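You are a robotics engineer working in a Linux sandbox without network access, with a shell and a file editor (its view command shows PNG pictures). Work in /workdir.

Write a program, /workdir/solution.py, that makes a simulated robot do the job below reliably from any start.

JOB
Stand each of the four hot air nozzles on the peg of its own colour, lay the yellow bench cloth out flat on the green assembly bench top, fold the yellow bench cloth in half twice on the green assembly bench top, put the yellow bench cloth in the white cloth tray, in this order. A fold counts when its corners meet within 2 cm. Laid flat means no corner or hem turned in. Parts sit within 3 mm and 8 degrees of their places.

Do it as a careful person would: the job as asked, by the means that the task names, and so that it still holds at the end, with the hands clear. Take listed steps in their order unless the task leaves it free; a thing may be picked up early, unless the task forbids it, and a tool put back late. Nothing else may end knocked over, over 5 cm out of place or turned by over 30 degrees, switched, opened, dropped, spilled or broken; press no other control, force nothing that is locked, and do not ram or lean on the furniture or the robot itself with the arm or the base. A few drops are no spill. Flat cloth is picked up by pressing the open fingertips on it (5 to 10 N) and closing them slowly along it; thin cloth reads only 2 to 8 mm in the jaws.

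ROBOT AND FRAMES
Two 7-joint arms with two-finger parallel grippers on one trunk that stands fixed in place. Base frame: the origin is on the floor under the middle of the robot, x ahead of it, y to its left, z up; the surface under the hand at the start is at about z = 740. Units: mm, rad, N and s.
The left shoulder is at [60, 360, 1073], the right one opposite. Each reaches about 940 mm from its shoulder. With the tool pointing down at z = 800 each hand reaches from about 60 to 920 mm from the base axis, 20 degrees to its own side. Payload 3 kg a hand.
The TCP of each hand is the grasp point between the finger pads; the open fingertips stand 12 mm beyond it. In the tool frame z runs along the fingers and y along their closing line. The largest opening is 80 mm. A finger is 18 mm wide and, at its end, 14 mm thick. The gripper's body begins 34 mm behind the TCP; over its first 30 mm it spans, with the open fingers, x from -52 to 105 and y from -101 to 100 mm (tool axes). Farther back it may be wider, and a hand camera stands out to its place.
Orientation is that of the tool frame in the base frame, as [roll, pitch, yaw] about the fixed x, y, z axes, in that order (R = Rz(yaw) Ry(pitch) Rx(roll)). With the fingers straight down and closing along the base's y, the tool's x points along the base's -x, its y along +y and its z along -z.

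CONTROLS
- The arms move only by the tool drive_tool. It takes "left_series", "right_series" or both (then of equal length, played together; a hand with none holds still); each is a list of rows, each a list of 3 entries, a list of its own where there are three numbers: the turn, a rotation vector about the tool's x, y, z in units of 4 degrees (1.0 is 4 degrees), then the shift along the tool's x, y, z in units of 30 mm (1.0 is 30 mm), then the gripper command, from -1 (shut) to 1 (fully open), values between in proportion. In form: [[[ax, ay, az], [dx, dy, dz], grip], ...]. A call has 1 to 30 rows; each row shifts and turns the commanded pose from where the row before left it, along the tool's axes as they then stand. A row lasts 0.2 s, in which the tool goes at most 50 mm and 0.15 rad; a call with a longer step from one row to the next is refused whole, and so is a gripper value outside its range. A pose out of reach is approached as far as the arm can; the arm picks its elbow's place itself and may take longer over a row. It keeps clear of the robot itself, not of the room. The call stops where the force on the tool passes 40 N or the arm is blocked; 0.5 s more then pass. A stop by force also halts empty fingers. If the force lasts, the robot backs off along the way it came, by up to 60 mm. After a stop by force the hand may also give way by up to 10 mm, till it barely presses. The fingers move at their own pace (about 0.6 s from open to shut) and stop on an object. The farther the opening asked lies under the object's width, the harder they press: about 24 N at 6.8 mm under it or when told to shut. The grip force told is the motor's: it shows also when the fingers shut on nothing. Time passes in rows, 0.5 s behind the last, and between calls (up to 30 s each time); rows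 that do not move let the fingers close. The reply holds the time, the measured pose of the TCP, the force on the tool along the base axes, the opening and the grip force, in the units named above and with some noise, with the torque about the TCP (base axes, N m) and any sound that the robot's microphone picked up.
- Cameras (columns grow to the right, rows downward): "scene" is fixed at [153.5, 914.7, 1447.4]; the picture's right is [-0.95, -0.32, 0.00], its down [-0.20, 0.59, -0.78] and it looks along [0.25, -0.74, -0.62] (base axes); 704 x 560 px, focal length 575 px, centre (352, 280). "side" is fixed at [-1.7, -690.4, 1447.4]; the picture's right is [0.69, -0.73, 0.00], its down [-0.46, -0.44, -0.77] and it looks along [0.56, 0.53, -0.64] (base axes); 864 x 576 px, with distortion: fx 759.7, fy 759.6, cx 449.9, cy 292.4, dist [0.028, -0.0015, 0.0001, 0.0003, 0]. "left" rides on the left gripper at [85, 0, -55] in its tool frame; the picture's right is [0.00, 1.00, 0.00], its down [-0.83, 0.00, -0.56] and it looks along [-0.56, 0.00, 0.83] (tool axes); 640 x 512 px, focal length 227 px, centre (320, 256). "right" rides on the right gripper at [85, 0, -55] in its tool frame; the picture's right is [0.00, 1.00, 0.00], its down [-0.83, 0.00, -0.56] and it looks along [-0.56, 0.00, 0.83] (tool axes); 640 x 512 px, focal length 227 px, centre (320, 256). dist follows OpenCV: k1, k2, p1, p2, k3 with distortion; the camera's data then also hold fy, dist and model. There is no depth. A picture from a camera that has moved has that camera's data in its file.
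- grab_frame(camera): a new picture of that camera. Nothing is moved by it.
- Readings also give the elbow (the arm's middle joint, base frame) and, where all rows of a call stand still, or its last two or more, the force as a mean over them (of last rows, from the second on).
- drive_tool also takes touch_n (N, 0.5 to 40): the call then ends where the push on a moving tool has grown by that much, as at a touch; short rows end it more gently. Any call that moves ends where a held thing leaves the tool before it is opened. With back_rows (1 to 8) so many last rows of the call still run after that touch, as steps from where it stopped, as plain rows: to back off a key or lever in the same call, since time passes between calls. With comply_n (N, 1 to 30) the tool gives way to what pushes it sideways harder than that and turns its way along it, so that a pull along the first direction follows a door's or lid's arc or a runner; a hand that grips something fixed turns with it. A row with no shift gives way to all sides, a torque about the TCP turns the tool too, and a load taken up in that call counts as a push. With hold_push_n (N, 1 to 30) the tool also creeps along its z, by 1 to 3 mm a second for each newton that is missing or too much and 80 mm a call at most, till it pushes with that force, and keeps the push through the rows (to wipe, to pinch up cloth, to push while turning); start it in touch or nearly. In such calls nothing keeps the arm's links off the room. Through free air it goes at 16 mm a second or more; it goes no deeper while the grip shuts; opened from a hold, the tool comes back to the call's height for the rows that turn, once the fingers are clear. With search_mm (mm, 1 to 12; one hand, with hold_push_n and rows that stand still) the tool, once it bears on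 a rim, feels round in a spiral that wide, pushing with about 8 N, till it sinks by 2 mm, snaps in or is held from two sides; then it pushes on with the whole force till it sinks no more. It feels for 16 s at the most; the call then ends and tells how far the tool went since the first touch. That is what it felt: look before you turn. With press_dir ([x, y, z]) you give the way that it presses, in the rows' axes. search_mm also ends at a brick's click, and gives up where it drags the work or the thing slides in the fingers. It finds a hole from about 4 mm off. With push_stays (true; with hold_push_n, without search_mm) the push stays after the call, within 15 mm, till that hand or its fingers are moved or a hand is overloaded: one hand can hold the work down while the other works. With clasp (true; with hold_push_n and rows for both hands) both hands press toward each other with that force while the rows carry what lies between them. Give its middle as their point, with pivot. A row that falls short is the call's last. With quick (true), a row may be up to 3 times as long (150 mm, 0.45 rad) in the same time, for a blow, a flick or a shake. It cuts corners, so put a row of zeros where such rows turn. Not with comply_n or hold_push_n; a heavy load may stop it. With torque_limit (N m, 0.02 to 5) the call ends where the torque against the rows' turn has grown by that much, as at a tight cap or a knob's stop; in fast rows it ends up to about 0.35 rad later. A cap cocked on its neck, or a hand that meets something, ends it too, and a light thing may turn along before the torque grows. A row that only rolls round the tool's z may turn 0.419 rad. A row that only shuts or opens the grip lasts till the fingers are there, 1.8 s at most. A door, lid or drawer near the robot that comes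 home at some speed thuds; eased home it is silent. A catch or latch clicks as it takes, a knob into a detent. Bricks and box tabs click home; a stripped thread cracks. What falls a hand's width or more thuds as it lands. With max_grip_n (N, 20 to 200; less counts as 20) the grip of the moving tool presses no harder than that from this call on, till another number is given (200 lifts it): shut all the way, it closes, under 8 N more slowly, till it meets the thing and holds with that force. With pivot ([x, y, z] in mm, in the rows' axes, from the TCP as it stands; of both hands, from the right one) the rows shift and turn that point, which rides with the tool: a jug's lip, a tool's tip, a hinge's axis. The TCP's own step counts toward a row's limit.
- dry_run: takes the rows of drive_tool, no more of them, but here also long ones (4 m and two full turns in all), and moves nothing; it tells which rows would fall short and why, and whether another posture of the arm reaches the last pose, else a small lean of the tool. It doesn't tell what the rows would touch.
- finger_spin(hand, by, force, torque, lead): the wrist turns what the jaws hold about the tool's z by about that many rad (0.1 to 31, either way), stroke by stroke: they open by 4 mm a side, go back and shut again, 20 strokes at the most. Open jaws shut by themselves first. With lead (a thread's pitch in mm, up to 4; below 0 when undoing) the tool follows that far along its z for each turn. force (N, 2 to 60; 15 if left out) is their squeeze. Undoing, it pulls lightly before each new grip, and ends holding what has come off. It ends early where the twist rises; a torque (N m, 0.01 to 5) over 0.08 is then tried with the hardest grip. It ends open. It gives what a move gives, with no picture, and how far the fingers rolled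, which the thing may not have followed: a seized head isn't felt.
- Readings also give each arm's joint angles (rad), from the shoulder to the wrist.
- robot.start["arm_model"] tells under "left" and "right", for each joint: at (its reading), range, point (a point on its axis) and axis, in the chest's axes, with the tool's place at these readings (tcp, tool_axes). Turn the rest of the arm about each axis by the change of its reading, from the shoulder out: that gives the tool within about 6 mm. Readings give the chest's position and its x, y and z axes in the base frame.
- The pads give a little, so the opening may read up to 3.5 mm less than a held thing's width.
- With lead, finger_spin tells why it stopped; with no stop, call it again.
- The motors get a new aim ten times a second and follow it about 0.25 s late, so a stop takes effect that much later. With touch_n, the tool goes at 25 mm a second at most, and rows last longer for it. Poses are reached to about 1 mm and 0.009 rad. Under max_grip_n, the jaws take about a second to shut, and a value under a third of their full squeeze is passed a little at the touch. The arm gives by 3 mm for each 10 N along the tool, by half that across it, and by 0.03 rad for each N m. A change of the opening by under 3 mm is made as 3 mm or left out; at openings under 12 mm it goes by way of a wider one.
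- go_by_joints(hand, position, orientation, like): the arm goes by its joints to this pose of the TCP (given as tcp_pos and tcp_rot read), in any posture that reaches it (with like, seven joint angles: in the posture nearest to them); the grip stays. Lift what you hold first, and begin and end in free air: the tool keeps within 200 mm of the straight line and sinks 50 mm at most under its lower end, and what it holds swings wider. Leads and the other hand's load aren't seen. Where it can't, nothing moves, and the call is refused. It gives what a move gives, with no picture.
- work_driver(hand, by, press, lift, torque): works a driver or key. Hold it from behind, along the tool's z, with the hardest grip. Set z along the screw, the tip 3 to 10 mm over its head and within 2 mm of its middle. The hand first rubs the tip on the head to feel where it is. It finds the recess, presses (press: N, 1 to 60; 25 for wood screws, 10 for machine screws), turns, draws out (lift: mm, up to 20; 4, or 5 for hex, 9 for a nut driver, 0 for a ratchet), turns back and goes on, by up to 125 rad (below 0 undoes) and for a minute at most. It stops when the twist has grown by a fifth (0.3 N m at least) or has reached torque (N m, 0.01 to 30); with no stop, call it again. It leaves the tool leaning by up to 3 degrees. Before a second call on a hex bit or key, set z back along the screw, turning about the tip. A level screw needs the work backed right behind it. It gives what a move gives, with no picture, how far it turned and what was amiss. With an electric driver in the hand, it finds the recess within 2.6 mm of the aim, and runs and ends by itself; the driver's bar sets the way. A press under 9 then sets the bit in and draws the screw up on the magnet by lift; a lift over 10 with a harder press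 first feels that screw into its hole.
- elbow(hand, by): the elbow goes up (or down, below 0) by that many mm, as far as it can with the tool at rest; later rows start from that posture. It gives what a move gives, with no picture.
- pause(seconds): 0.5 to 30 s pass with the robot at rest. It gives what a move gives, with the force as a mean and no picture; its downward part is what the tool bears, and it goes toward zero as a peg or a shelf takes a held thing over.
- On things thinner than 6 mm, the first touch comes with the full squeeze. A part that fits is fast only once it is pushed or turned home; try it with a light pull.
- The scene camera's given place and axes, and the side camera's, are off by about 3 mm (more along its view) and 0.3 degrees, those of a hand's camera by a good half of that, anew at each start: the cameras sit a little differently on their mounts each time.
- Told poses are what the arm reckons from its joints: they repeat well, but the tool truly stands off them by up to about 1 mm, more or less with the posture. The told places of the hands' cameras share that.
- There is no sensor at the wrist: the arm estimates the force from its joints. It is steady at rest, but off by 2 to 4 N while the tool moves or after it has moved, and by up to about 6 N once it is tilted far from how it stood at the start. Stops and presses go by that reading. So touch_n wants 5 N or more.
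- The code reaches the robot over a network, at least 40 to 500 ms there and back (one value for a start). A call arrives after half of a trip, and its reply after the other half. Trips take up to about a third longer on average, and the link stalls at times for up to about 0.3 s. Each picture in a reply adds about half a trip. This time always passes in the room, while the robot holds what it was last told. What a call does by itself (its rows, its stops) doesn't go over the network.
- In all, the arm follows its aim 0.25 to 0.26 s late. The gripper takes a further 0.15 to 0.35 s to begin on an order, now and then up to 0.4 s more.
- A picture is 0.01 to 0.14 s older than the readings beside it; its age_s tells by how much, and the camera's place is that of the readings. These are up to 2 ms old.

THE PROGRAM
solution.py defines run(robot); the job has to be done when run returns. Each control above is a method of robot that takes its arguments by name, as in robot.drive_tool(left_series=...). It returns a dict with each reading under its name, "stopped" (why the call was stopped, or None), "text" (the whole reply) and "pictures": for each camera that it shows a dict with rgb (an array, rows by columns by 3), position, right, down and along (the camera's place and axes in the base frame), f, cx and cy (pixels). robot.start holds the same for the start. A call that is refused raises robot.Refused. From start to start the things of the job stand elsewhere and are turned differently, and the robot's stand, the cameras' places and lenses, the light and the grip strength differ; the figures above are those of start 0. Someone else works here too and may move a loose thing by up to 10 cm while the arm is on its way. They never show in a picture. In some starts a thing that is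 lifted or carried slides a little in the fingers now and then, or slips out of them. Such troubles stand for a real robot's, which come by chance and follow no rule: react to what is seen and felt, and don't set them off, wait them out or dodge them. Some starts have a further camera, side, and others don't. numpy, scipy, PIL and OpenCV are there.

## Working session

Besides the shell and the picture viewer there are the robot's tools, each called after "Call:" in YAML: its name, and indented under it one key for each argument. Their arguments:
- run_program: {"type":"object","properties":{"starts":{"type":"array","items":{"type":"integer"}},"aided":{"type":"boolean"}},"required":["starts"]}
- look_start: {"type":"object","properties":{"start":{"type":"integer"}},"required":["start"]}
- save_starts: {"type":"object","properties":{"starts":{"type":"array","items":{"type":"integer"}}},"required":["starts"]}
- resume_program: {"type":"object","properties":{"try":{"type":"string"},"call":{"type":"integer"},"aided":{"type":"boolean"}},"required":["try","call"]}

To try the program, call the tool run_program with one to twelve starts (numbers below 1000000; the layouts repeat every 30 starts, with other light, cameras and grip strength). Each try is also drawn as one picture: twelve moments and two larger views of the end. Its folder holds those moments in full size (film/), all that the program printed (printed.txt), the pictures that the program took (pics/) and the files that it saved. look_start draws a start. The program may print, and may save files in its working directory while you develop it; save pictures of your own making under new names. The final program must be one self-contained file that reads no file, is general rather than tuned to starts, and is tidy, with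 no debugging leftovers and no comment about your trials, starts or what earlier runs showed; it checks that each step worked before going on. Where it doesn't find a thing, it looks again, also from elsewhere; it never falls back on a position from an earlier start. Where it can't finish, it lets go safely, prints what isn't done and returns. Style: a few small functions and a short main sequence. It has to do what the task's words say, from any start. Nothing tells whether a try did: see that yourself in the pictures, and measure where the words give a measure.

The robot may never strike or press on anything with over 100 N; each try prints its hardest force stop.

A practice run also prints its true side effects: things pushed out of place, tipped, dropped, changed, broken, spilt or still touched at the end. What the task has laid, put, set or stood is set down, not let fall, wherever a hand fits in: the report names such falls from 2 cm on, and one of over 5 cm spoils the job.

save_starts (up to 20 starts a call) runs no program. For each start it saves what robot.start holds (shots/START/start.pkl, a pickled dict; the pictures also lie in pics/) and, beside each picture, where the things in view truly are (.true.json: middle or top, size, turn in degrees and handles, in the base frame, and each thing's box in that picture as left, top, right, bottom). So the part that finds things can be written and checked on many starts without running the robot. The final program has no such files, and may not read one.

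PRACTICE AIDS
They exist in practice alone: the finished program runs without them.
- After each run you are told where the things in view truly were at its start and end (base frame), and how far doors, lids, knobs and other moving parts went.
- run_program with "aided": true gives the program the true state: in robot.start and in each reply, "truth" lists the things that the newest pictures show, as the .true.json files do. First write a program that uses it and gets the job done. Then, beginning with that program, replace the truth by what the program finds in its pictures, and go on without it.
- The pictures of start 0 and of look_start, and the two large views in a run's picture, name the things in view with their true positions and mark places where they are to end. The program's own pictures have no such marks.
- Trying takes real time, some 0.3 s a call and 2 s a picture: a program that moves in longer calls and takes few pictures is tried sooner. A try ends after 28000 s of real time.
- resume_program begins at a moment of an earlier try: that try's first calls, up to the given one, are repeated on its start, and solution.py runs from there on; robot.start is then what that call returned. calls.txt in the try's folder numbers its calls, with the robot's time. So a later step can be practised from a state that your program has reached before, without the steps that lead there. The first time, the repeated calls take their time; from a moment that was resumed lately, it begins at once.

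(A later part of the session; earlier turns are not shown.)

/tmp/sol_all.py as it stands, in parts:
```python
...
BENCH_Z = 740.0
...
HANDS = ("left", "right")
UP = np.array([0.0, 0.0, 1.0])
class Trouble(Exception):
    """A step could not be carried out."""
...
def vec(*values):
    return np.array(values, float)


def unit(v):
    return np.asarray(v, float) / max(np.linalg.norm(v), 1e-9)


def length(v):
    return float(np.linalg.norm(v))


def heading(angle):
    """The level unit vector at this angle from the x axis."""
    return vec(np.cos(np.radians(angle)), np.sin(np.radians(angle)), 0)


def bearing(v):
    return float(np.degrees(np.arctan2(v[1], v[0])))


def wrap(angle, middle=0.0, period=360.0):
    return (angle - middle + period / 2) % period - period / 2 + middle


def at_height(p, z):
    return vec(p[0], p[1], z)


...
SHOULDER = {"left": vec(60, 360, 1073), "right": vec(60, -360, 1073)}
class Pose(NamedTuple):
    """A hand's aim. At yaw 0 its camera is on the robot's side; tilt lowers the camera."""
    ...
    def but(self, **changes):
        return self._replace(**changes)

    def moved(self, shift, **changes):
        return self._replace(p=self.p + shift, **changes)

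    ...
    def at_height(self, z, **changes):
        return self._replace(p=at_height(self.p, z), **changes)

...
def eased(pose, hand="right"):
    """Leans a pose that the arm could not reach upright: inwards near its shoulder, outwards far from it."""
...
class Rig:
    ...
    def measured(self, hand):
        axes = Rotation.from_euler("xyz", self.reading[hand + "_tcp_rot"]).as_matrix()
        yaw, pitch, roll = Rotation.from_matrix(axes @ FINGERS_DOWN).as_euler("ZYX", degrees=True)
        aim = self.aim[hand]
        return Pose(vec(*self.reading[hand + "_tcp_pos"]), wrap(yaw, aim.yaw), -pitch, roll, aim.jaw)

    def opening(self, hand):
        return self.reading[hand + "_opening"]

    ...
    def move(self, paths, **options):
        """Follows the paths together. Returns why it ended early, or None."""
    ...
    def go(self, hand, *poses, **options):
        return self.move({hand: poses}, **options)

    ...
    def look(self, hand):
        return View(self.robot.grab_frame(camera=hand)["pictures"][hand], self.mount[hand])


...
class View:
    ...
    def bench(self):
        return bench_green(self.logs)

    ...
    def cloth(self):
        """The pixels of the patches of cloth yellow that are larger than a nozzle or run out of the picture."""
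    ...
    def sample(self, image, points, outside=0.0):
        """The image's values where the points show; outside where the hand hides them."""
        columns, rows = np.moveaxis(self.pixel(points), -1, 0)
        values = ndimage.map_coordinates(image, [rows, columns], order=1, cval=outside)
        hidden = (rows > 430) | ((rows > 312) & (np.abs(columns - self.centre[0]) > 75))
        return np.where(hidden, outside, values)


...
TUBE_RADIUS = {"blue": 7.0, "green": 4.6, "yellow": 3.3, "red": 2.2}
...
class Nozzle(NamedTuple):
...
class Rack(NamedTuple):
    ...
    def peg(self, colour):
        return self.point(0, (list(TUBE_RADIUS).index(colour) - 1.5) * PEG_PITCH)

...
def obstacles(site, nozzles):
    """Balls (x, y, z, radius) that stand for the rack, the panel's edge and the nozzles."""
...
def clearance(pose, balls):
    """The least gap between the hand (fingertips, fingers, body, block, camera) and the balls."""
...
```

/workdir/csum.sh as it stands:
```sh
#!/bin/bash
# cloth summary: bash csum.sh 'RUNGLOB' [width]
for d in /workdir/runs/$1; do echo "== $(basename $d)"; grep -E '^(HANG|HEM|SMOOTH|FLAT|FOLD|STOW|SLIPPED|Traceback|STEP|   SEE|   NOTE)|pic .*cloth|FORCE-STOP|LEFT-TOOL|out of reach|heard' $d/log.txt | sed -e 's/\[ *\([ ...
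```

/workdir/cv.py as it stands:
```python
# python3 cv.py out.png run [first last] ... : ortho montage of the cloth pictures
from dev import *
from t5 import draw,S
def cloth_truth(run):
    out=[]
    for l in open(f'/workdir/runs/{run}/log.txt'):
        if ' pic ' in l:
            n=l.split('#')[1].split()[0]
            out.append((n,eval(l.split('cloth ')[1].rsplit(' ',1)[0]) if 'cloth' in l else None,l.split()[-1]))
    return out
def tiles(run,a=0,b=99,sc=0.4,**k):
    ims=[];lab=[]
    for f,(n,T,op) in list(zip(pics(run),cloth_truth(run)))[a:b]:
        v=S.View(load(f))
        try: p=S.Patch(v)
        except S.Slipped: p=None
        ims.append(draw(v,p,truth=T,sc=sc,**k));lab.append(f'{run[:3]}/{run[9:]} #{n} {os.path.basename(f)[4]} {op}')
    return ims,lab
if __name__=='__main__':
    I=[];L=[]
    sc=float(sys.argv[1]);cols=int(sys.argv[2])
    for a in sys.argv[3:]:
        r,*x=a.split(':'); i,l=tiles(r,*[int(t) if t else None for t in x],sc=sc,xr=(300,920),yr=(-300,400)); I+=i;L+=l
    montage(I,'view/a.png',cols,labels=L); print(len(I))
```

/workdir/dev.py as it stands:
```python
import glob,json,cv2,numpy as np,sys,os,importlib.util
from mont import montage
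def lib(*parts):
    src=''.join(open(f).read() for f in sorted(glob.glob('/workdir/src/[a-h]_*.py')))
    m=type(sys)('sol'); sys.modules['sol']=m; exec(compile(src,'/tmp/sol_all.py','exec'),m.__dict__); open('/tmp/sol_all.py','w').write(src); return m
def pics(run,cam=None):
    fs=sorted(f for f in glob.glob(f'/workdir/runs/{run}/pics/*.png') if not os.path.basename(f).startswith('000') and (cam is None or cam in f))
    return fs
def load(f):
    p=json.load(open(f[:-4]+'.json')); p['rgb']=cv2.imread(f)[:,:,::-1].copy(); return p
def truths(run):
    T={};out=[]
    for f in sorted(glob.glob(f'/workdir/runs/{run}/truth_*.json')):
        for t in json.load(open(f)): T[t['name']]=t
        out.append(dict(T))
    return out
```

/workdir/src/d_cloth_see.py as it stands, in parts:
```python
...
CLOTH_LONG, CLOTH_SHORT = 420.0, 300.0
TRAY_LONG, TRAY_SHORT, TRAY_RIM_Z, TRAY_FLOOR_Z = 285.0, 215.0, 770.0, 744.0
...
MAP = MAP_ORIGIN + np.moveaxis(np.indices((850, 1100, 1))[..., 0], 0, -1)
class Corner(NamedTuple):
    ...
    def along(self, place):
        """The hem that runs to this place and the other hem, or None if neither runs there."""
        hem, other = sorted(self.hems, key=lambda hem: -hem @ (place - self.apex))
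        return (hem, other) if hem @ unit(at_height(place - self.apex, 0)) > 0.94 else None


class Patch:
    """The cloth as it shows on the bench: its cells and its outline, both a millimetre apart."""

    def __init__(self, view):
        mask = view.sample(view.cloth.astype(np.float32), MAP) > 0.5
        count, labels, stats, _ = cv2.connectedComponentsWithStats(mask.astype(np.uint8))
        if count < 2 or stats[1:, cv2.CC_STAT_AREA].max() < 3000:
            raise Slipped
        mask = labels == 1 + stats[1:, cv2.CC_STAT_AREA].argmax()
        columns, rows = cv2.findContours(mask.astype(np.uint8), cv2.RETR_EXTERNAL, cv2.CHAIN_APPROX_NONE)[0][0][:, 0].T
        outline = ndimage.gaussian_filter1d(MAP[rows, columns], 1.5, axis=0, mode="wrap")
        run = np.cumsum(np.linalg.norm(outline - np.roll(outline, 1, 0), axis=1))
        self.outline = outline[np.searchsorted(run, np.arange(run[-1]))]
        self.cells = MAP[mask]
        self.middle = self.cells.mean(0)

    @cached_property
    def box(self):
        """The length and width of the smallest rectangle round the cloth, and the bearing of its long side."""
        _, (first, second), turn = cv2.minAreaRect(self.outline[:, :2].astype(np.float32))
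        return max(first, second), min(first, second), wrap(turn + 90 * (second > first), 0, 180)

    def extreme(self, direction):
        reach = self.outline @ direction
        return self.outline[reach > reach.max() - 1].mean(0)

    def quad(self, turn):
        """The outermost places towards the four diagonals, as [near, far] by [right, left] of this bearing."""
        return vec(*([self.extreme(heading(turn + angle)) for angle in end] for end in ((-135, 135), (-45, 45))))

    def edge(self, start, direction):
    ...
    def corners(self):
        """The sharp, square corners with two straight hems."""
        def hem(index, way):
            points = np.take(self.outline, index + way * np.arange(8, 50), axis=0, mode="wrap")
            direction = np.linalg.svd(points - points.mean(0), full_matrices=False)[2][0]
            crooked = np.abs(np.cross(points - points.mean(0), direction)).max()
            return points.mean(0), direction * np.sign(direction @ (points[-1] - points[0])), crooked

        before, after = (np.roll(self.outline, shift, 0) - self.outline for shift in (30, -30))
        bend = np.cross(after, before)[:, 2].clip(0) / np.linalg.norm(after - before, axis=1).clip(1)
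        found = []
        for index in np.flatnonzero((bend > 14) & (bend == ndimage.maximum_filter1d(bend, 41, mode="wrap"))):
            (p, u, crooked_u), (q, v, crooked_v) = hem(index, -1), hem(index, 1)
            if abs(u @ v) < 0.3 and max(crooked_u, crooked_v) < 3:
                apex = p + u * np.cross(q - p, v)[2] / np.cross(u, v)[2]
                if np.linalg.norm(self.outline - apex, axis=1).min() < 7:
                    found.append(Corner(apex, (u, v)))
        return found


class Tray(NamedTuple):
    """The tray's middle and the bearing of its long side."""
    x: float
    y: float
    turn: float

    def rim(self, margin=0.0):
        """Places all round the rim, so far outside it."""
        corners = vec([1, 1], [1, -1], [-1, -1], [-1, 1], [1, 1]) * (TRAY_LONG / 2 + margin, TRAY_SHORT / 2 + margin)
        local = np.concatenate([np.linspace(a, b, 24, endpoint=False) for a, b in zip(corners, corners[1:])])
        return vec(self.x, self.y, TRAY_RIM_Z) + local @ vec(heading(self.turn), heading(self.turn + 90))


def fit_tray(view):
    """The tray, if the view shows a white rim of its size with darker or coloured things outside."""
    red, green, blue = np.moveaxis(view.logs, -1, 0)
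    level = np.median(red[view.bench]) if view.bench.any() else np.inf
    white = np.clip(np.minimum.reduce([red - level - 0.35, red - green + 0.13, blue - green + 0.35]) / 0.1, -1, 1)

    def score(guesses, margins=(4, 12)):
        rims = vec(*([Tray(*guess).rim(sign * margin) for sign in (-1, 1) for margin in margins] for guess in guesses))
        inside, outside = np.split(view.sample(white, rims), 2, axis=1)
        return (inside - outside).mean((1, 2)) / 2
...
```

```bash
cd /workdir && bash csum.sh '017_start*' 110 | grep -v "pic " | head -60; python3 cv.py 0.36 7 017_start0:3: 017_start10:3: 017_start1:3:-4
```

```text
== 017_start0
   SEE box [200,152.7,-55.1] area 22034 quad [[[456,159],[526,236]],[[536,6],[624,79]]] short [247.8,234.6] sh
HANG
SLIPPED str)],'=',short(r)[:600]); return r
   SEE box [199.1,163.4,-48.9] area 22261 quad [[[454,158],[511,238]],[[516,14],[625,78]]] short [263.4,223.9]
HANG
SLIPPED str)],'=',short(r)[:600]); return r
   SEE box [222.6,187.3,-62.4] area 29028 quad [[[509,141],[628,178]],[[590,-56],[671,15]]] short [206.7,250.7
HANG
SLIPPED Traceback (most recent call last):
== 017_start1
   SEE box [195.2,154,-68.2] area 23867 quad [[[457,111],[553,158]],[[499,-63],[608,-6]]] short [241.6,247.2] 
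HANG
   SEE box [404.8,297.9,1.3] area 94175 quad [[[394,-100],[443,141]],[[790,-101],[783,182]]] short [23.5,77.5]
HANG
SLIPPED Traceback (most recent call last):
   SEE box [308.4,191.1,-26.3] area 42475 quad [[[403,31],[391,229]],[[566,-56],[615,117]]] short [235.2,169.3
HANG
   SEE box [417.6,294.3,-1.3] area 105888 quad [[[466,-91],[395,178]],[[803,-114],[789,172]]] short [82.2,25.7
HEM
   SEE box [423.1,303,-0.9] area 121833 quad [[[411,-111],[433,185]],[[829,-117],[824,176]]] short [2.3,28.7] 
SMOOTH
1080 #103 t=263.4 drive FORCE-STOP row 22  |l [862.5,166.7,758.4] F[1.9,0.7,1.5] o0.0 |r [868,-106.9,761.4] F[
   SEE box [420.7,302,0] area 125131 quad [[[466,-119],[462,179]],[[879,-116],[874,178]]] short [6.5,8.7] shar
FLAT
FOLD1
   SEE box [309.9,214.7,34.9] area 64506 quad [[[507,-130],[388,45]],[[753,50],[638,216]]] short [115.5,116.6]
FOLD2
   SEE box [279.6,229.9,-59.8] area 43598 quad [[[468,107],[634,181]],[[571,-60],[735,15]]] short [223.6,225.4
STOW
   SEE box [295.2,186.1,63.3] area 38178 quad [[[650,181],[498,243]],[[733,314],[627,445]]] short [262.8,179.9
== 017_start10
   SEE box [206.2,178.5,-57] area 23774 quad [[[364,-21],[449,123]],[[416,-108],[544,-39]]] short [319,232.4] 
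HANG
SLIPPED str)],'=',short(r)[:600]); return r
   SEE box [207.8,178.6,-56.8] area 23679 quad [[[378,99],[438,130]],[[413,-107],[544,-39]]] short [211.5,220.
HANG
82 #23 t=39.9 drive FORCE-STOP row 8 ( |l [427.1,102.8,754.4] F[0.4,0.9,3] o0.0 
SLIPPED str)],'=',short(r)[:600]); return r
   SEE box [209.9,178.5,-57] area 23800 quad [[[376,100],[436,131]],[[415,-108],[544,-40]]] short [208.2,217.8
HANG
122 #36 t=57.1 drive FORCE-STOP row 2 ( |l [425.1,105.1,754.2] F[0.8,-0.6,2.4] o26.2 
247 #45 t=81.9 drive LEFT-TOOL row 2 ( |r [642.6,-70,775] F[-1.6,1.7,-1] o0.0 
SLIPPED str)],'=',short(r)[:600]); return r
18
```

View /workdir/view/a.png

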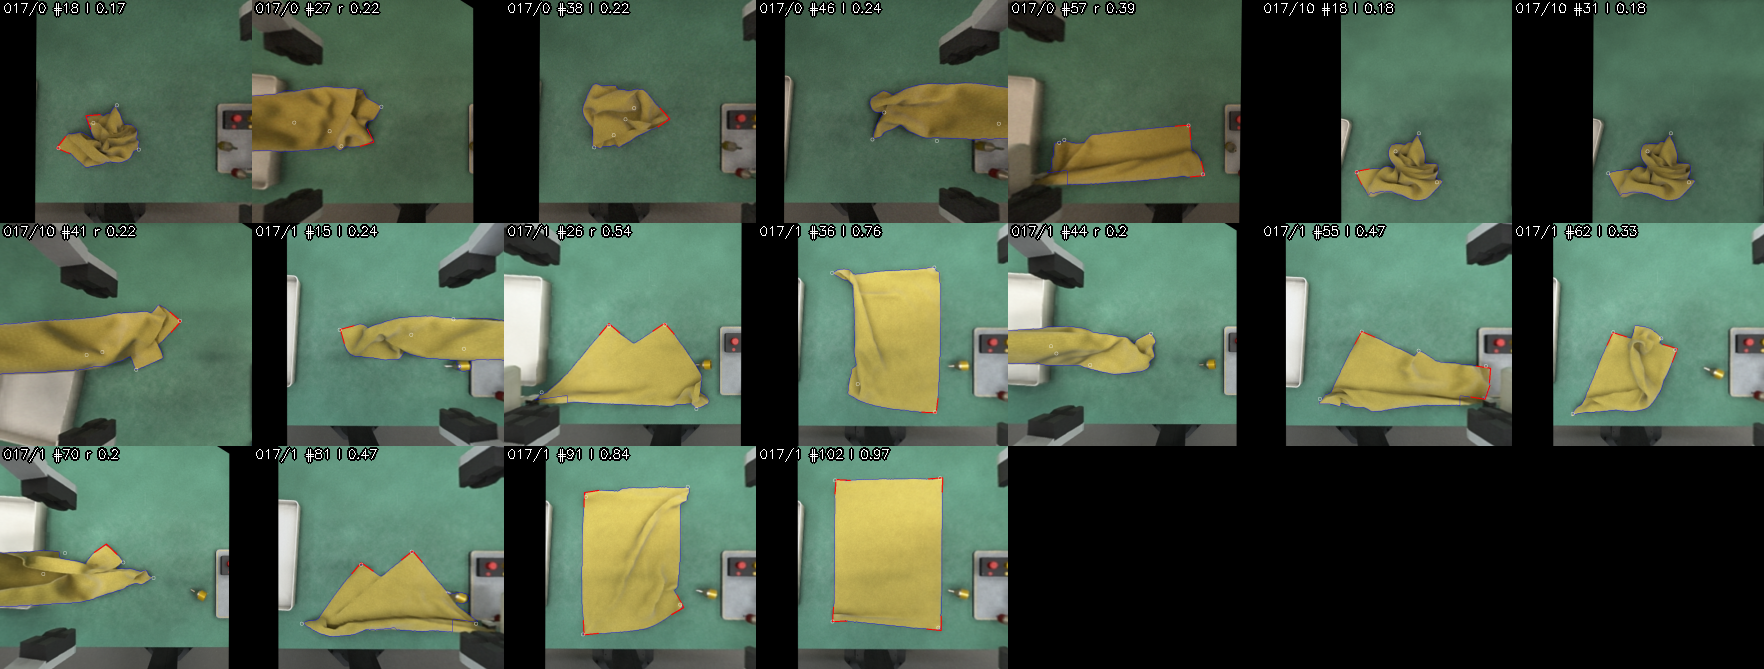

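```bash
cd /workdir && cp src/e_cloth_do.py src/old/e_cloth_do_v1.py && cat > src/e_cloth_do.py <<'EOF'


# ---------------------------------------------------------------- handling cloth

SIDE = {"left": 1, "right": -1}
OTHER = {"left": "right", "right": "left"}
OUTWARD = {"left": -90.0, "right": 90.0}
PINCH_Z = 750.5
TOUCH_Z = BENCH_Z + 12
SIDE_INSET, HEM_INSET = 17.0, 24.0


class Lane(NamedTuple):
    """The free strip of bench between the panel and the tray, and balls for what stands beside it."""
    near: float
    y: float
    tray: Tray
    balls: np.ndarray

    def point(self, x, y=0.0, z=BENCH_Z):
        return vec(self.near + x, self.y + y, z)

    def allows(self, grips):
        return all(280 < length((grip.p - SHOULDER[hand])[:2]) < 797 and clearance(grip, self.balls) > 3
                   for hand, (grip, _) in grips.items())


def look_down(rig, hand, place):
    rig.go(hand, eased(Pose(place, OUTWARD[hand], -8), hand))
    return rig.look(hand)


def park(rig, hand, lane):
    rig.go(hand, Pose(lane.point(150, 310 * SIDE[hand], 980), OUTWARD[hand]))


def find_tray(rig, near):
    """The tray and a view of it, looking from further places if need be."""
    for shift in ((0, 0, 0), (0, -150, 40), (0, 130, 40), (150, 0, 40), (-130, 0, 40)):
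        view = look_down(rig, "left", at_height(near, 1100) + shift)
        if tray := fit_tray(view):
            return tray, view
    raise Trouble("the tray was not found")


def find_lane(rig, site):
    tray, view = find_tray(rig, site.panel.point(0, 680))
    green = view.sample(view.bench.astype(np.float32), MAP[:, ::10]).mean(1)
    front = MAP[np.argmax(green > 0.5 * green.max()), 0, 0]
    racked = [Nozzle(colour, site.rack.peg(colour), UP) for colour in TUBE_RADIUS]
    balls = np.r_[obstacles(site, racked), [(*(place - 7 * UP), 7) for place in tray.rim(-3)]]
    return Lane(max(front + 15, 350), (site.panel.point(0, 110)[1] + tray.rim()[:, 1].min()) / 2, tray, balls)


def find_cloth(rig, lane):
    """The cloth as seen from above its middle, looking from further places if need be."""
    park(rig, "right", lane)
    for x, y in ((210, 0), (210, 280), (100, -180), (380, 100)):
        if patch := cloth_patch(look_down(rig, "left", lane.point(x, y, 1100))):
            centred = length((patch.middle - lane.point(x, y))[:2]) < 140
            return patch if centred else cloth_patch(look_down(rig, "left", at_height(patch.middle, 1100))) or patch
    raise Trouble("the cloth was not found")


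def ridge_grip(hand, place, direction):
    """A grip that raises a ridge in the top layer, running this way from the place."""
    return Pose(at_height(place, PINCH_Z), wrap(bearing(direction), OUTWARD[hand]), jaw=36), 2 * direction


def edge_grip(edge, inward, depth, yaw):
    """A grip on all layers: one finger stays so deep on the cloth while the other pushes its edge up."""
    yaw, jaw = wrap(bearing(inward) - 90, yaw, 180), depth + 10
    pose = Pose(at_height(edge + (depth - jaw / 2) * inward, PINCH_Z), yaw, roll=2 * inward @ heading(yaw + 90), jaw=jaw)
    return pose, (jaw / 2 - 2) * inward


def hold(rig, paths):
    """Moves hands that hold the cloth, and tells if one of them has lost it or was held up."""
    rig.move(paths)
    for hand, poses in paths.items():
        if rig.opening(hand) < 0.7 or length(rig.measured(hand).p - poses[-1].p) > 25:
            raise Slipped


def pinch(rig, grips):
    """Presses open fingertips on the cloth and closes them slowly; a grip is a pose and its slide meanwhile."""
    rig.move({hand: [grip.at_height(860), grip.at_height(785)] for hand, (grip, _) in grips.items()})
    if any(length((rig.measured(hand).p - grip.p)[:2]) > 5 for hand, (grip, _) in grips.items()):
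        raise Slipped
    if rig.move({hand: [grip.but(step=8)] for hand, (grip, _) in grips.items()}, touch_n=18):
        rig.move({hand: [rig.aim[hand].moved(-1.5 * UP)] for hand in grips})
    closing = {}
    for hand, (grip, slide) in grips.items():
        jaws = [*np.linspace(grip.jaw, 13, 7)[1:], 0, 0]
        closing[hand] = [rig.aim[hand].moved(slide * (1 - jaw / grip.jaw), jaw=jaw) for jaw in jaws]
    if rig.move(closing):
        rig.move({hand: [rig.aim[hand].moved(-2 * UP)] * 2 for hand in grips})
    hold(rig, {hand: [rig.aim[hand].moved(25 * UP, step=13)] for hand in grips})


def release(rig, hands, shift=np.zeros(3), jaw=40):
    """Opens the hands while they shift, and takes them up."""
    opened = {hand: rig.aim[hand].moved(shift, jaw=jaw, step=8) for hand in hands}
    rig.move({hand: [pose, pose, pose.moved(shift / 4 + 40 * UP, step=15), eased(Pose(at_height(pose.p, 870), pose.yaw, jaw=jaw), hand)]
              for hand, pose in opened.items()})


def put_down(rig, lane, hands=HANDS):
    """Lays whatever these hands still hold on the bench, inside the lane, and takes them away."""
    for hand in sorted(hands, key=lambda hand: rig.aim[hand].jaw == 0 and rig.opening(hand) > 0.7):
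        pose = rig.aim[hand]
        if pose.jaw == 0 and rig.opening(hand) > 0.7:
            x, y, _ = np.clip(pose.p - lane.point(0), (70, -170, 0), (350, 170, 0))
            rig.go(hand, *(eased(Pose(lane.point(x, y, z), pose.yaw, jaw=0), hand) for z in (max(pose.p[2], 795), 782)))
        release(rig, [hand])
        park(rig, hand, lane)


def hand_line(rig):
    """The middle, length and turn of the line from the right hand to the left."""
    left, right = rig.aim["left"].p, rig.aim["right"].p
    return (left + right) / 2, length((left - right)[:2]), bearing(left - right) - 90


def carry_line(rig, span, places, end_turn=0.0, step=40):
    """Carries the cloth in both hands, this far apart, through places of their middle; it turns on the first leg."""
    middle, _, turn = hand_line(rig)
    paths = {hand: [] for hand in HANDS}
    for end in places:
        pieces = int(np.ceil(max(abs(end_turn - turn) / 20, length(end - middle) / 160, 1)))
        for share in np.arange(1, pieces + 1) / pieces:
            place, angle = middle + share * (end - middle), turn + share * (end_turn - turn)
            for hand in HANDS:
                offset = SIDE[hand] * span / 2 * heading(angle + 90)
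                paths[hand].append(eased(Pose(place + offset, angle + OUTWARD[hand], jaw=0, step=step), hand))
        middle, turn = end, end_turn
    hold(rig, paths)


def landing(end, ahead, hang, drag):
    """The way down for cloth that hangs so far: a parabola to the end, which keeps it taut and drags its tail."""
    shares = np.linspace(1, (end[2] - TOUCH_Z) / hang, 6)
    places = [at_height(end - (hang + drag) * (share ** 2 - shares[-1] ** 2) * ahead, TOUCH_Z + share * hang) for share in shares]
    return [places[0] + 30 * UP, places[0] + 8 * ahead, *places[1:]]


# ---------------------------------------------------------------- laying the cloth flat

def take_tip(rig, lane, patch, outwardness, depth, hand=None):
    """Pinches the outermost tip that a hand can get at. Returns that hand, and whether the tip is a clean corner."""
    for tip in patch.outline[np.argsort(-outwardness)[::8]]:
        inward = unit(patch.cells[np.linalg.norm(patch.cells - tip, axis=1) < 55].mean(0) - tip)
        for taker in [hand] if hand else sorted(HANDS, key=lambda hand: SIDE[hand] * (lane.y - tip[1])):
            grips = {taker: edge_grip(tip, inward, depth, OUTWARD[taker] * 0.7)}
            if lane.allows(grips):
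                if not hand:
                    park(rig, OTHER[taker], lane)
                pinch(rig, grips)
                return taker, patch.corner_gap(tip) < 14
    raise Slipped


def take_diagonal(rig, lane, patch, depth):
    """Hangs the cloth from one hand and trails it on the bench, so that the other can take the farthest corner.

    Goes on from hand to hand until they hold corners far apart. Returns the hand with the neater grip."""
    outwardness = np.linalg.norm(patch.outline - patch.middle, axis=1) + 80 * (patch.corner_gap(patch.outline) < 10)
    holder, neat = take_tip(rig, lane, patch, outwardness, depth)
    for _ in range(4):
        side, taker = SIDE[holder], OTHER[holder]
        places = [lane.point(200, 0, 1020), *landing(lane.point(250, 250 * side, 990), heading(74 * side), 480, 130)]
        hold(rig, {holder: [eased(Pose(place, OUTWARD[holder], jaw=0), holder) for place in places]})
        patch = cloth_patch(look_down(rig, taker, lane.point(180, -50 * side, 1000)))
        if not patch:
            raise Slipped
        _, taken_neat = take_tip(rig, lane, patch, patch.outline @ -heading(74 * side), depth, taker)
        if hand_line(rig)[1] > 215:
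            return holder if neat and not taken_neat else taker
        put_down(rig, lane, [holder])
        holder, neat = taker, taken_neat
    raise Slipped


def hem_grip(hand, corner, towards):
    hem, side_hem = corner.along(towards)
    return ridge_grip(hand, corner.apex + SIDE_INSET * hem + HEM_INSET * side_hem, hem)


def take_short_hem(rig, lane, keeper):
    """Lays the cloth down doubled along its held diagonal, and moves one hand to the corner next to the keeper's."""
    mover = OTHER[keeper]
    carry_line(rig, 340, [lane.point(330, 0, 1050)])
    rig.move({hand: [rig.aim[hand].moved(vec(0, 65 * SIDE[hand], 0), step=6)] for hand in HANDS}, touch_n=5)
    carry_line(rig, hand_line(rig)[1] - 8, landing(lane.point(70, 0, 795), heading(180), 250, 55))
    rig.go(mover, rig.aim[mover].but(p=lane.point(70, 175 * SIDE[mover], 778)))
    release(rig, [mover])
    held = rig.aim[keeper].p
    patch = cloth_patch(look_down(rig, mover, lane.point(230, 60 * SIDE[mover], 1060)))
    for corner in patch.corners if patch else []:
        if corner.along(held) and 220 < length(corner.apex - held) < 330:
            return pinch(rig, {mover: hem_grip(mover, corner, held)})
    raise Slipped


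def short_hem_grips(patch, lane):
    """Grips for both hands on the two corners of a straight short hem that lies across the lane, if there is one."""
    for left, right in permutations(patch.corners, 2):
        across = left.apex - right.apex
        if abs(length(across) - CLOTH_SHORT) < 18 and across[1] > 190 and left.along(right.apex) and right.along(left.apex):
            grips = {"left": hem_grip("left", left, right.apex), "right": hem_grip("right", right, left.apex)}
            if lane.allows(grips):
                return grips
    return None


def spread(rig, lane, way):
    """Lifts the cloth by its held short hem and draws it out along the lane, away from the robot or (-1) towards it."""
    middle, span, turn = hand_line(rig)
    span, hang = min(span + 3, CLOTH_SHORT - 2 * SIDE_INSET), CLOTH_LONG - HEM_INSET
    places = landing(lane.point(400 if way > 0 else 50, 0, 770), way * heading(0), hang, 35)
    carry_line(rig, span, [at_height(middle, 850)], turn)
    carry_line(rig, span, [places[0] + vec(60 * way, 0, -40), *places])
    release(rig, HANDS)


def lay_out(rig, lane, patch, depth):
    """Spreads the cloth by a short hem, which has to be found first unless it lies ready."""
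    if grips := short_hem_grips(patch, lane):
        pinch(rig, grips)
        spread(rig, lane, 1 if hand_line(rig)[0][0] > patch.middle[0] else -1)
    else:
        take_short_hem(rig, lane, take_diagonal(rig, lane, patch, depth))
        spread(rig, lane, 1)


# ---------------------------------------------------------------- folding and stowing

FOLD_DEPTH = 56.0


def middle_grips(patch):
    """Grips on the middles of the two long sides."""
    right, left = patch.quad.mean(0)
    across = unit(left - right)
    return {hand: ridge_grip(hand, patch.edge((left + right) / 2, way) - SIDE_INSET * way, -way)
            for hand, way in (("left", across), ("right", -across))}


def fold_once(rig, lane, patch, grips):
    """Lifts the cloth by its middle line until the halves hang together, and draws it down on its side, turned."""
    pinch(rig, grips)
    middle, span, turn = hand_line(rig)
    places = landing(lane.point(137, 71, 764), heading(120), CLOTH_LONG / 2, 55)
    carry_line(rig, span + 4, [at_height(middle, places[0][2])], turn, 30)
    carry_line(rig, span + 4, places, -60, 30)
    release(rig, HANDS, 8 * heading(120))


def end_places(patch, way):
    """For each hand, a place near its corner on the far or (-1) the near end of the cloth."""
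    sides = dict(zip(("right", "left"), patch.quad.mean(0)))
    return {hand: patch.edge(side + 18 * unit(patch.middle - side), way * heading(patch.box.turn)) for hand, side in sides.items()}


def end_grips(patch):
    turn = patch.box.turn
    return {hand: edge_grip(place, -heading(turn), FOLD_DEPTH, turn + OUTWARD[hand]) for hand, place in end_places(patch, 1).items()}


def fold_again(rig, lane, patch, grips):
    """Carries the far end over to the near end, lets the pinched strip unroll, and pats it flat."""
    pinch(rig, grips)
    ahead, goals = -heading(patch.box.turn), end_places(patch, -1)
    paths, pats = {}, {}
    for hand, goal in goals.items():
        start, end = rig.aim[hand].but(roll=0, step=30), at_height(goal - (FOLD_DEPTH + 6) * ahead, 764)
        centre, half = at_height((start.p + end) / 2, TOUCH_Z + 4), at_height(end - start.p, 0) / 2
        arc = [centre - half * np.cos(angle) + 0.9 * length(half) * np.sin(angle) * UP for angle in np.radians(range(40, 170, 30))]
        paths[hand] = [start.but(p=place) for place in (*arc, end)]
        pat = Pose(at_height(goal - 14 * ahead, TOUCH_Z + 1), start.yaw, jaw=0, step=8)
        pats[hand] = [pat.at_height(810, step=20), pat.at_height(780, step=15), pat, pat.at_height(790), pat.at_height(870, step=45)]
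    hold(rig, paths)
    release(rig, HANDS, 38 * ahead, 80)
    rig.move(pats)


def closed_corner_grip(patch):
    """A grip on the last fold next to the corner where all layers are joined."""
    ahead = heading(wrap(patch.box.turn + 90, 45, 180))
    edge = patch.edge(patch.middle + 85 * np.cross(UP, ahead), ahead)
    return {"left": edge_grip(edge, -ahead, 34, bearing(ahead) - 90)}


def stow(rig, lane, patch, grips):
    """Draws the folded cloth by its closed corner round to the tray's far corner and slantwise over the rim."""
    tray, _ = find_tray(rig, vec(lane.tray.x, lane.tray.y, 0))
    pinch(rig, grips)
    way = ((190, -290, 780, -110), (185, -135, 803, -45), (-40, 25, 803, -5), (-95, 52, 768, 0))
    hold(rig, {"left": [eased(Pose(tray.point(x, y, z), tray.turn + yaw, jaw=0, step=25), "left") for x, y, z, yaw in way]})
    release(rig, ["left"], jaw=26)


def put_cloth_away(rig, site):
    """Goes by what the cloth looks like: flat, it is folded and then stowed; after a mishap it is laid out anew."""
    lane = find_lane(rig, site)
    steps = ((middle_grips, fold_once), (end_grips, fold_again), (closed_corner_grip, stow))
    folds, misses = -1, 0
    for _ in range(30):
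        patch = find_cloth(rig, lane)
        folds = next((count for count in range(3) if count <= folds + 1 and patch.is_folded(count)), -1)
        if folds == 2 and patch.middle[1] > lane.y + 200:
            lane = find_lane(rig, site)
            if lane.tray.holds(patch):
                return
        try:
            if folds >= 0 and lane.allows(grips := steps[folds][0](patch)):
                steps[folds][1](rig, lane, patch, grips)
            else:
                folds = -1
                lay_out(rig, lane, patch, 40 + 14 * (misses % 3))
            misses = 0
        except Slipped:
            misses += 1
            put_down(rig, lane)
    raise Trouble("the cloth could not be folded and put in the tray")
EOF
python3 - <<'EOF'
s=open('/workdir/src/d_cloth_see.py').read()
s=s.replace('''class Patch:
    """The cloth as it shows on the bench: its cells and its outline, both a millimetre apart."""

    def __init__(self, view):
        mask = view.sample(view.cloth.astype(np.float32), MAP) > 0.5
        count, labels, stats, _ = cv2.connectedComponentsWithStats(mask.astype(np.uint8))
        if count < 2 or stats[1:, cv2.CC_STAT_AREA].max() < 3000:
            raise Slipped
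        mask = labels == 1 + stats[1:, cv2.CC_STAT_AREA].argmax()
''','''class Box(NamedTuple):
    long: float
    short: float
    turn: float


class Patch:
    """The cloth as it shows on the bench: its cells and its outline, both a millimetre apart."""

    def __init__(self, mask):
''')
s=s.replace('''        """The length and width of the smallest rectangle round the cloth, and the bearing of its long side."""''','''        """The smallest rectangle round the cloth, with the bearing of its long side."""''')
s=s.replace("return max(first, second), min(first, second), wrap(turn + 90 * (second > first), 0, 180)","return Box(max(first, second), min(first, second), wrap(turn + 90 * (second > first), 0, 180))")
s=s.replace('''    def quad(self, turn):
        """The outermost places towards the four diagonals, as [near, far] by [right, left] of this bearing."""
        return vec(*([self.extreme(heading(turn + angle)) for angle in end] for end in ((-135, 135), (-45, 45))))
''','''    @cached_property
    def quad(self):
        """The outermost places towards the box's four corners, as [near, far] by [right, left]."""
        return vec(*([self.extreme(heading(self.box.turn + angle)) for angle in end] for end in ((-135, 135), (-45, 45))))
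''')
s=s.replace('''        return found


class Tray''','''        return found

    def corner_gap(self, places):
        """How far the places are from the nearest sharp corner."""
        apexes = vec(*(corner.apex for corner in self.corners), np.full(3, 1e4))
        return np.linalg.norm(places[..., None, :] - apexes, axis=-1).min(-1)

    def is_folded(self, folds):
        """Whether the outline is that of the cloth lying flat after so many folds, with nothing turned in or astray."""
        long, short = (CLOTH_LONG, CLOTH_SHORT, CLOTH_LONG / 2, CLOTH_SHORT / 2)[folds:folds + 2]
        lengths = np.linalg.norm(self.quad[1] - self.quad[0], axis=-1)
        widths = np.linalg.norm(self.quad[:, 1] - self.quad[:, 0], axis=-1)
        full = lengths.min() > long - 15 and widths.min() > short - 15 and len(self.cells) > 0.965 * long * short
        return full and self.box.long < long + 18 and self.box.short < short + (15, 13, 18)[folds]


def cloth_patch(view):
    """The largest patch of cloth in the view, or None."""
    mask = view.sample(view.cloth.astype(np.float32), MAP) > 0.5
    count, labels, stats, _ = cv2.connectedComponentsWithStats(mask.astype(np.uint8))
    areas = stats[1:, cv2.CC_STAT_AREA]
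    return Patch(labels == 1 + areas.argmax()) if count > 1 and areas.max() > 3000 else None


class Tray''')
s=s.replace('''    def rim(self, margin=0.0):''','''    def point(self, x, y, z):
        return vec(self.x, self.y, z) + x * heading(self.turn) + y * heading(self.turn + 90)

    def holds(self, patch):
        offsets = (patch.outline - self.point(0, 0, 0)) @ vec(heading(self.turn), heading(self.turn + 90)).T
        return (np.abs(offsets) < (TRAY_LONG / 2 + 4, TRAY_SHORT / 2 + 4)).all()

    def rim(self, margin=0.0):''')
open('/workdir/src/d_cloth_see.py','w').write(s)
EOF
cat t5.py | head -30; python3 - <<'EOF'
import json,glob,numpy as np
for s in range(30):
    T={}
    for f in glob.glob(f'/workdir/shots/{s}/pics/*.true.json'):
        j=json.load(open(f))
        for t in (j if isinstance(j,list) else j.get('things',[])): T[t['name']]=t
    b=T['green assembly bench top']; tr=T['cloth tray']
    k=lambda t:t.get('centre') or t.get('top') or t.get('middle')
    print(s,[int(v) for v in k(b)[:2]],[int(v) for v in k(tr)[:2]],round(tr.get('turn',tr.get('yaw',0))+90),end=' | ')
EOF
```

```text
from dev import *
import time
S=lib()
def draw(view,patch=None,extra=(),truth=None,xr=(250,950),yr=(-350,550),sc=0.55):
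    cells=S.MAP[xr[0]-200:xr[1]-200,yr[0]+450:yr[1]+450]
    u=view.pixel(cells).astype(np.float32)
    im=cv2.remap(view.rgb[:,:,::-1].copy(),u[...,0],u[...,1],cv2.INTER_LINEAR)
    P=lambda p:(int(round(p[1]-yr[0])),int(round(p[0]-xr[0])))
    if patch is not None:
        cv2.polylines(im,[np.array([P(p) for p in patch.outline])],True,(255,0,0),1)
        for c in patch.corners:
            for h in c.hems: cv2.line(im,P(c.apex),P(c.apex+40*h),(0,0,255),2)
    for pts in extra:
        for p in pts: cv2.circle(im,P(p),2,(255,0,255),-1)
    if truth is not None:
        for p in truth: cv2.circle(im,P(p),5,(255,255,255),1)
    return cv2.resize(im[::-1,::-1].copy(),None,fx=sc,fy=sc,interpolation=cv2.INTER_AREA)
if __name__=='__main__':
    ims=[];lab=[]
    fs=sorted(glob.glob('runs/014_start*/pics/002_left.png'))+['runs/005_start0/pics/070_left.png','runs/006_start0/pics/092_left.png','runs/008_start0/pics/113_left.png','runs/009_start0/pics/129_left.png','runs/012_start0/pics/139_left.png','runs/012_start0/pics/148_left.png']
    for f in fs:
        v=S.View(load(f)); t=time.time()
        try: p=S.Patch(v)
        except S.Slipped: p=None
        t1=time.time(); tr=S.fit_tray(v); t2=time.time()
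        st=f.split('start')[1].split('/')[0]; T=[x for g in glob.glob(f'shots/{st}/pics/*.true.json') for x in (lambda j:j if isinstance(j,list) else j['things'])(json.load(open(g))) if x['name']=='cloth tray']
        print(f[5:],p and (np.round(p.box),len(p.cells),len(p.corners)),tr and np.round(tr,1),T and (T[0]['centre'],T[0]['yaw']),round(t1-t,2),round(t2-t1,2))
        ims.append(draw(v,p,[tr.rim()] if tr else []));lab.append(f[5:])
    montage(ims,'view/a.png',4,labels=lab)
0 [700, 60] [562, 409] -5 | 1 [700, 60] [619, 380] -3 | 2 [700, -40] [613, 290] -5 | 3 [700, 60] [596, 397] -2 | 4 [700, 60] [583, 383] 8 | 5 [700, 60] [644, 396] -7 | 6 [700, 60] [682, 413] -6 | 7 [700, 60] [599, 389] -12 | 8 [700, 60] [580, 371] 18 | 9 [700, 60] [608, 377] -19 | 10 [600, -40] [469, 277] -14 | 11 [650, -40] [536, 283] 8 | 12 [700, 60] [658, 394] 18 | 13 [650, -40] [523, 275] 14 | 14 [700, 110] [608, 439] -18 | 15 [700, 60] [566, 403] -12 | 16 [700, 60] [592, 370] -14 | 17 [700, 60] [578, 403] -8 | Traceback (most recent call last):
  File "<stdin>", line 7, in <module>
KeyError: 'cloth tray'
```

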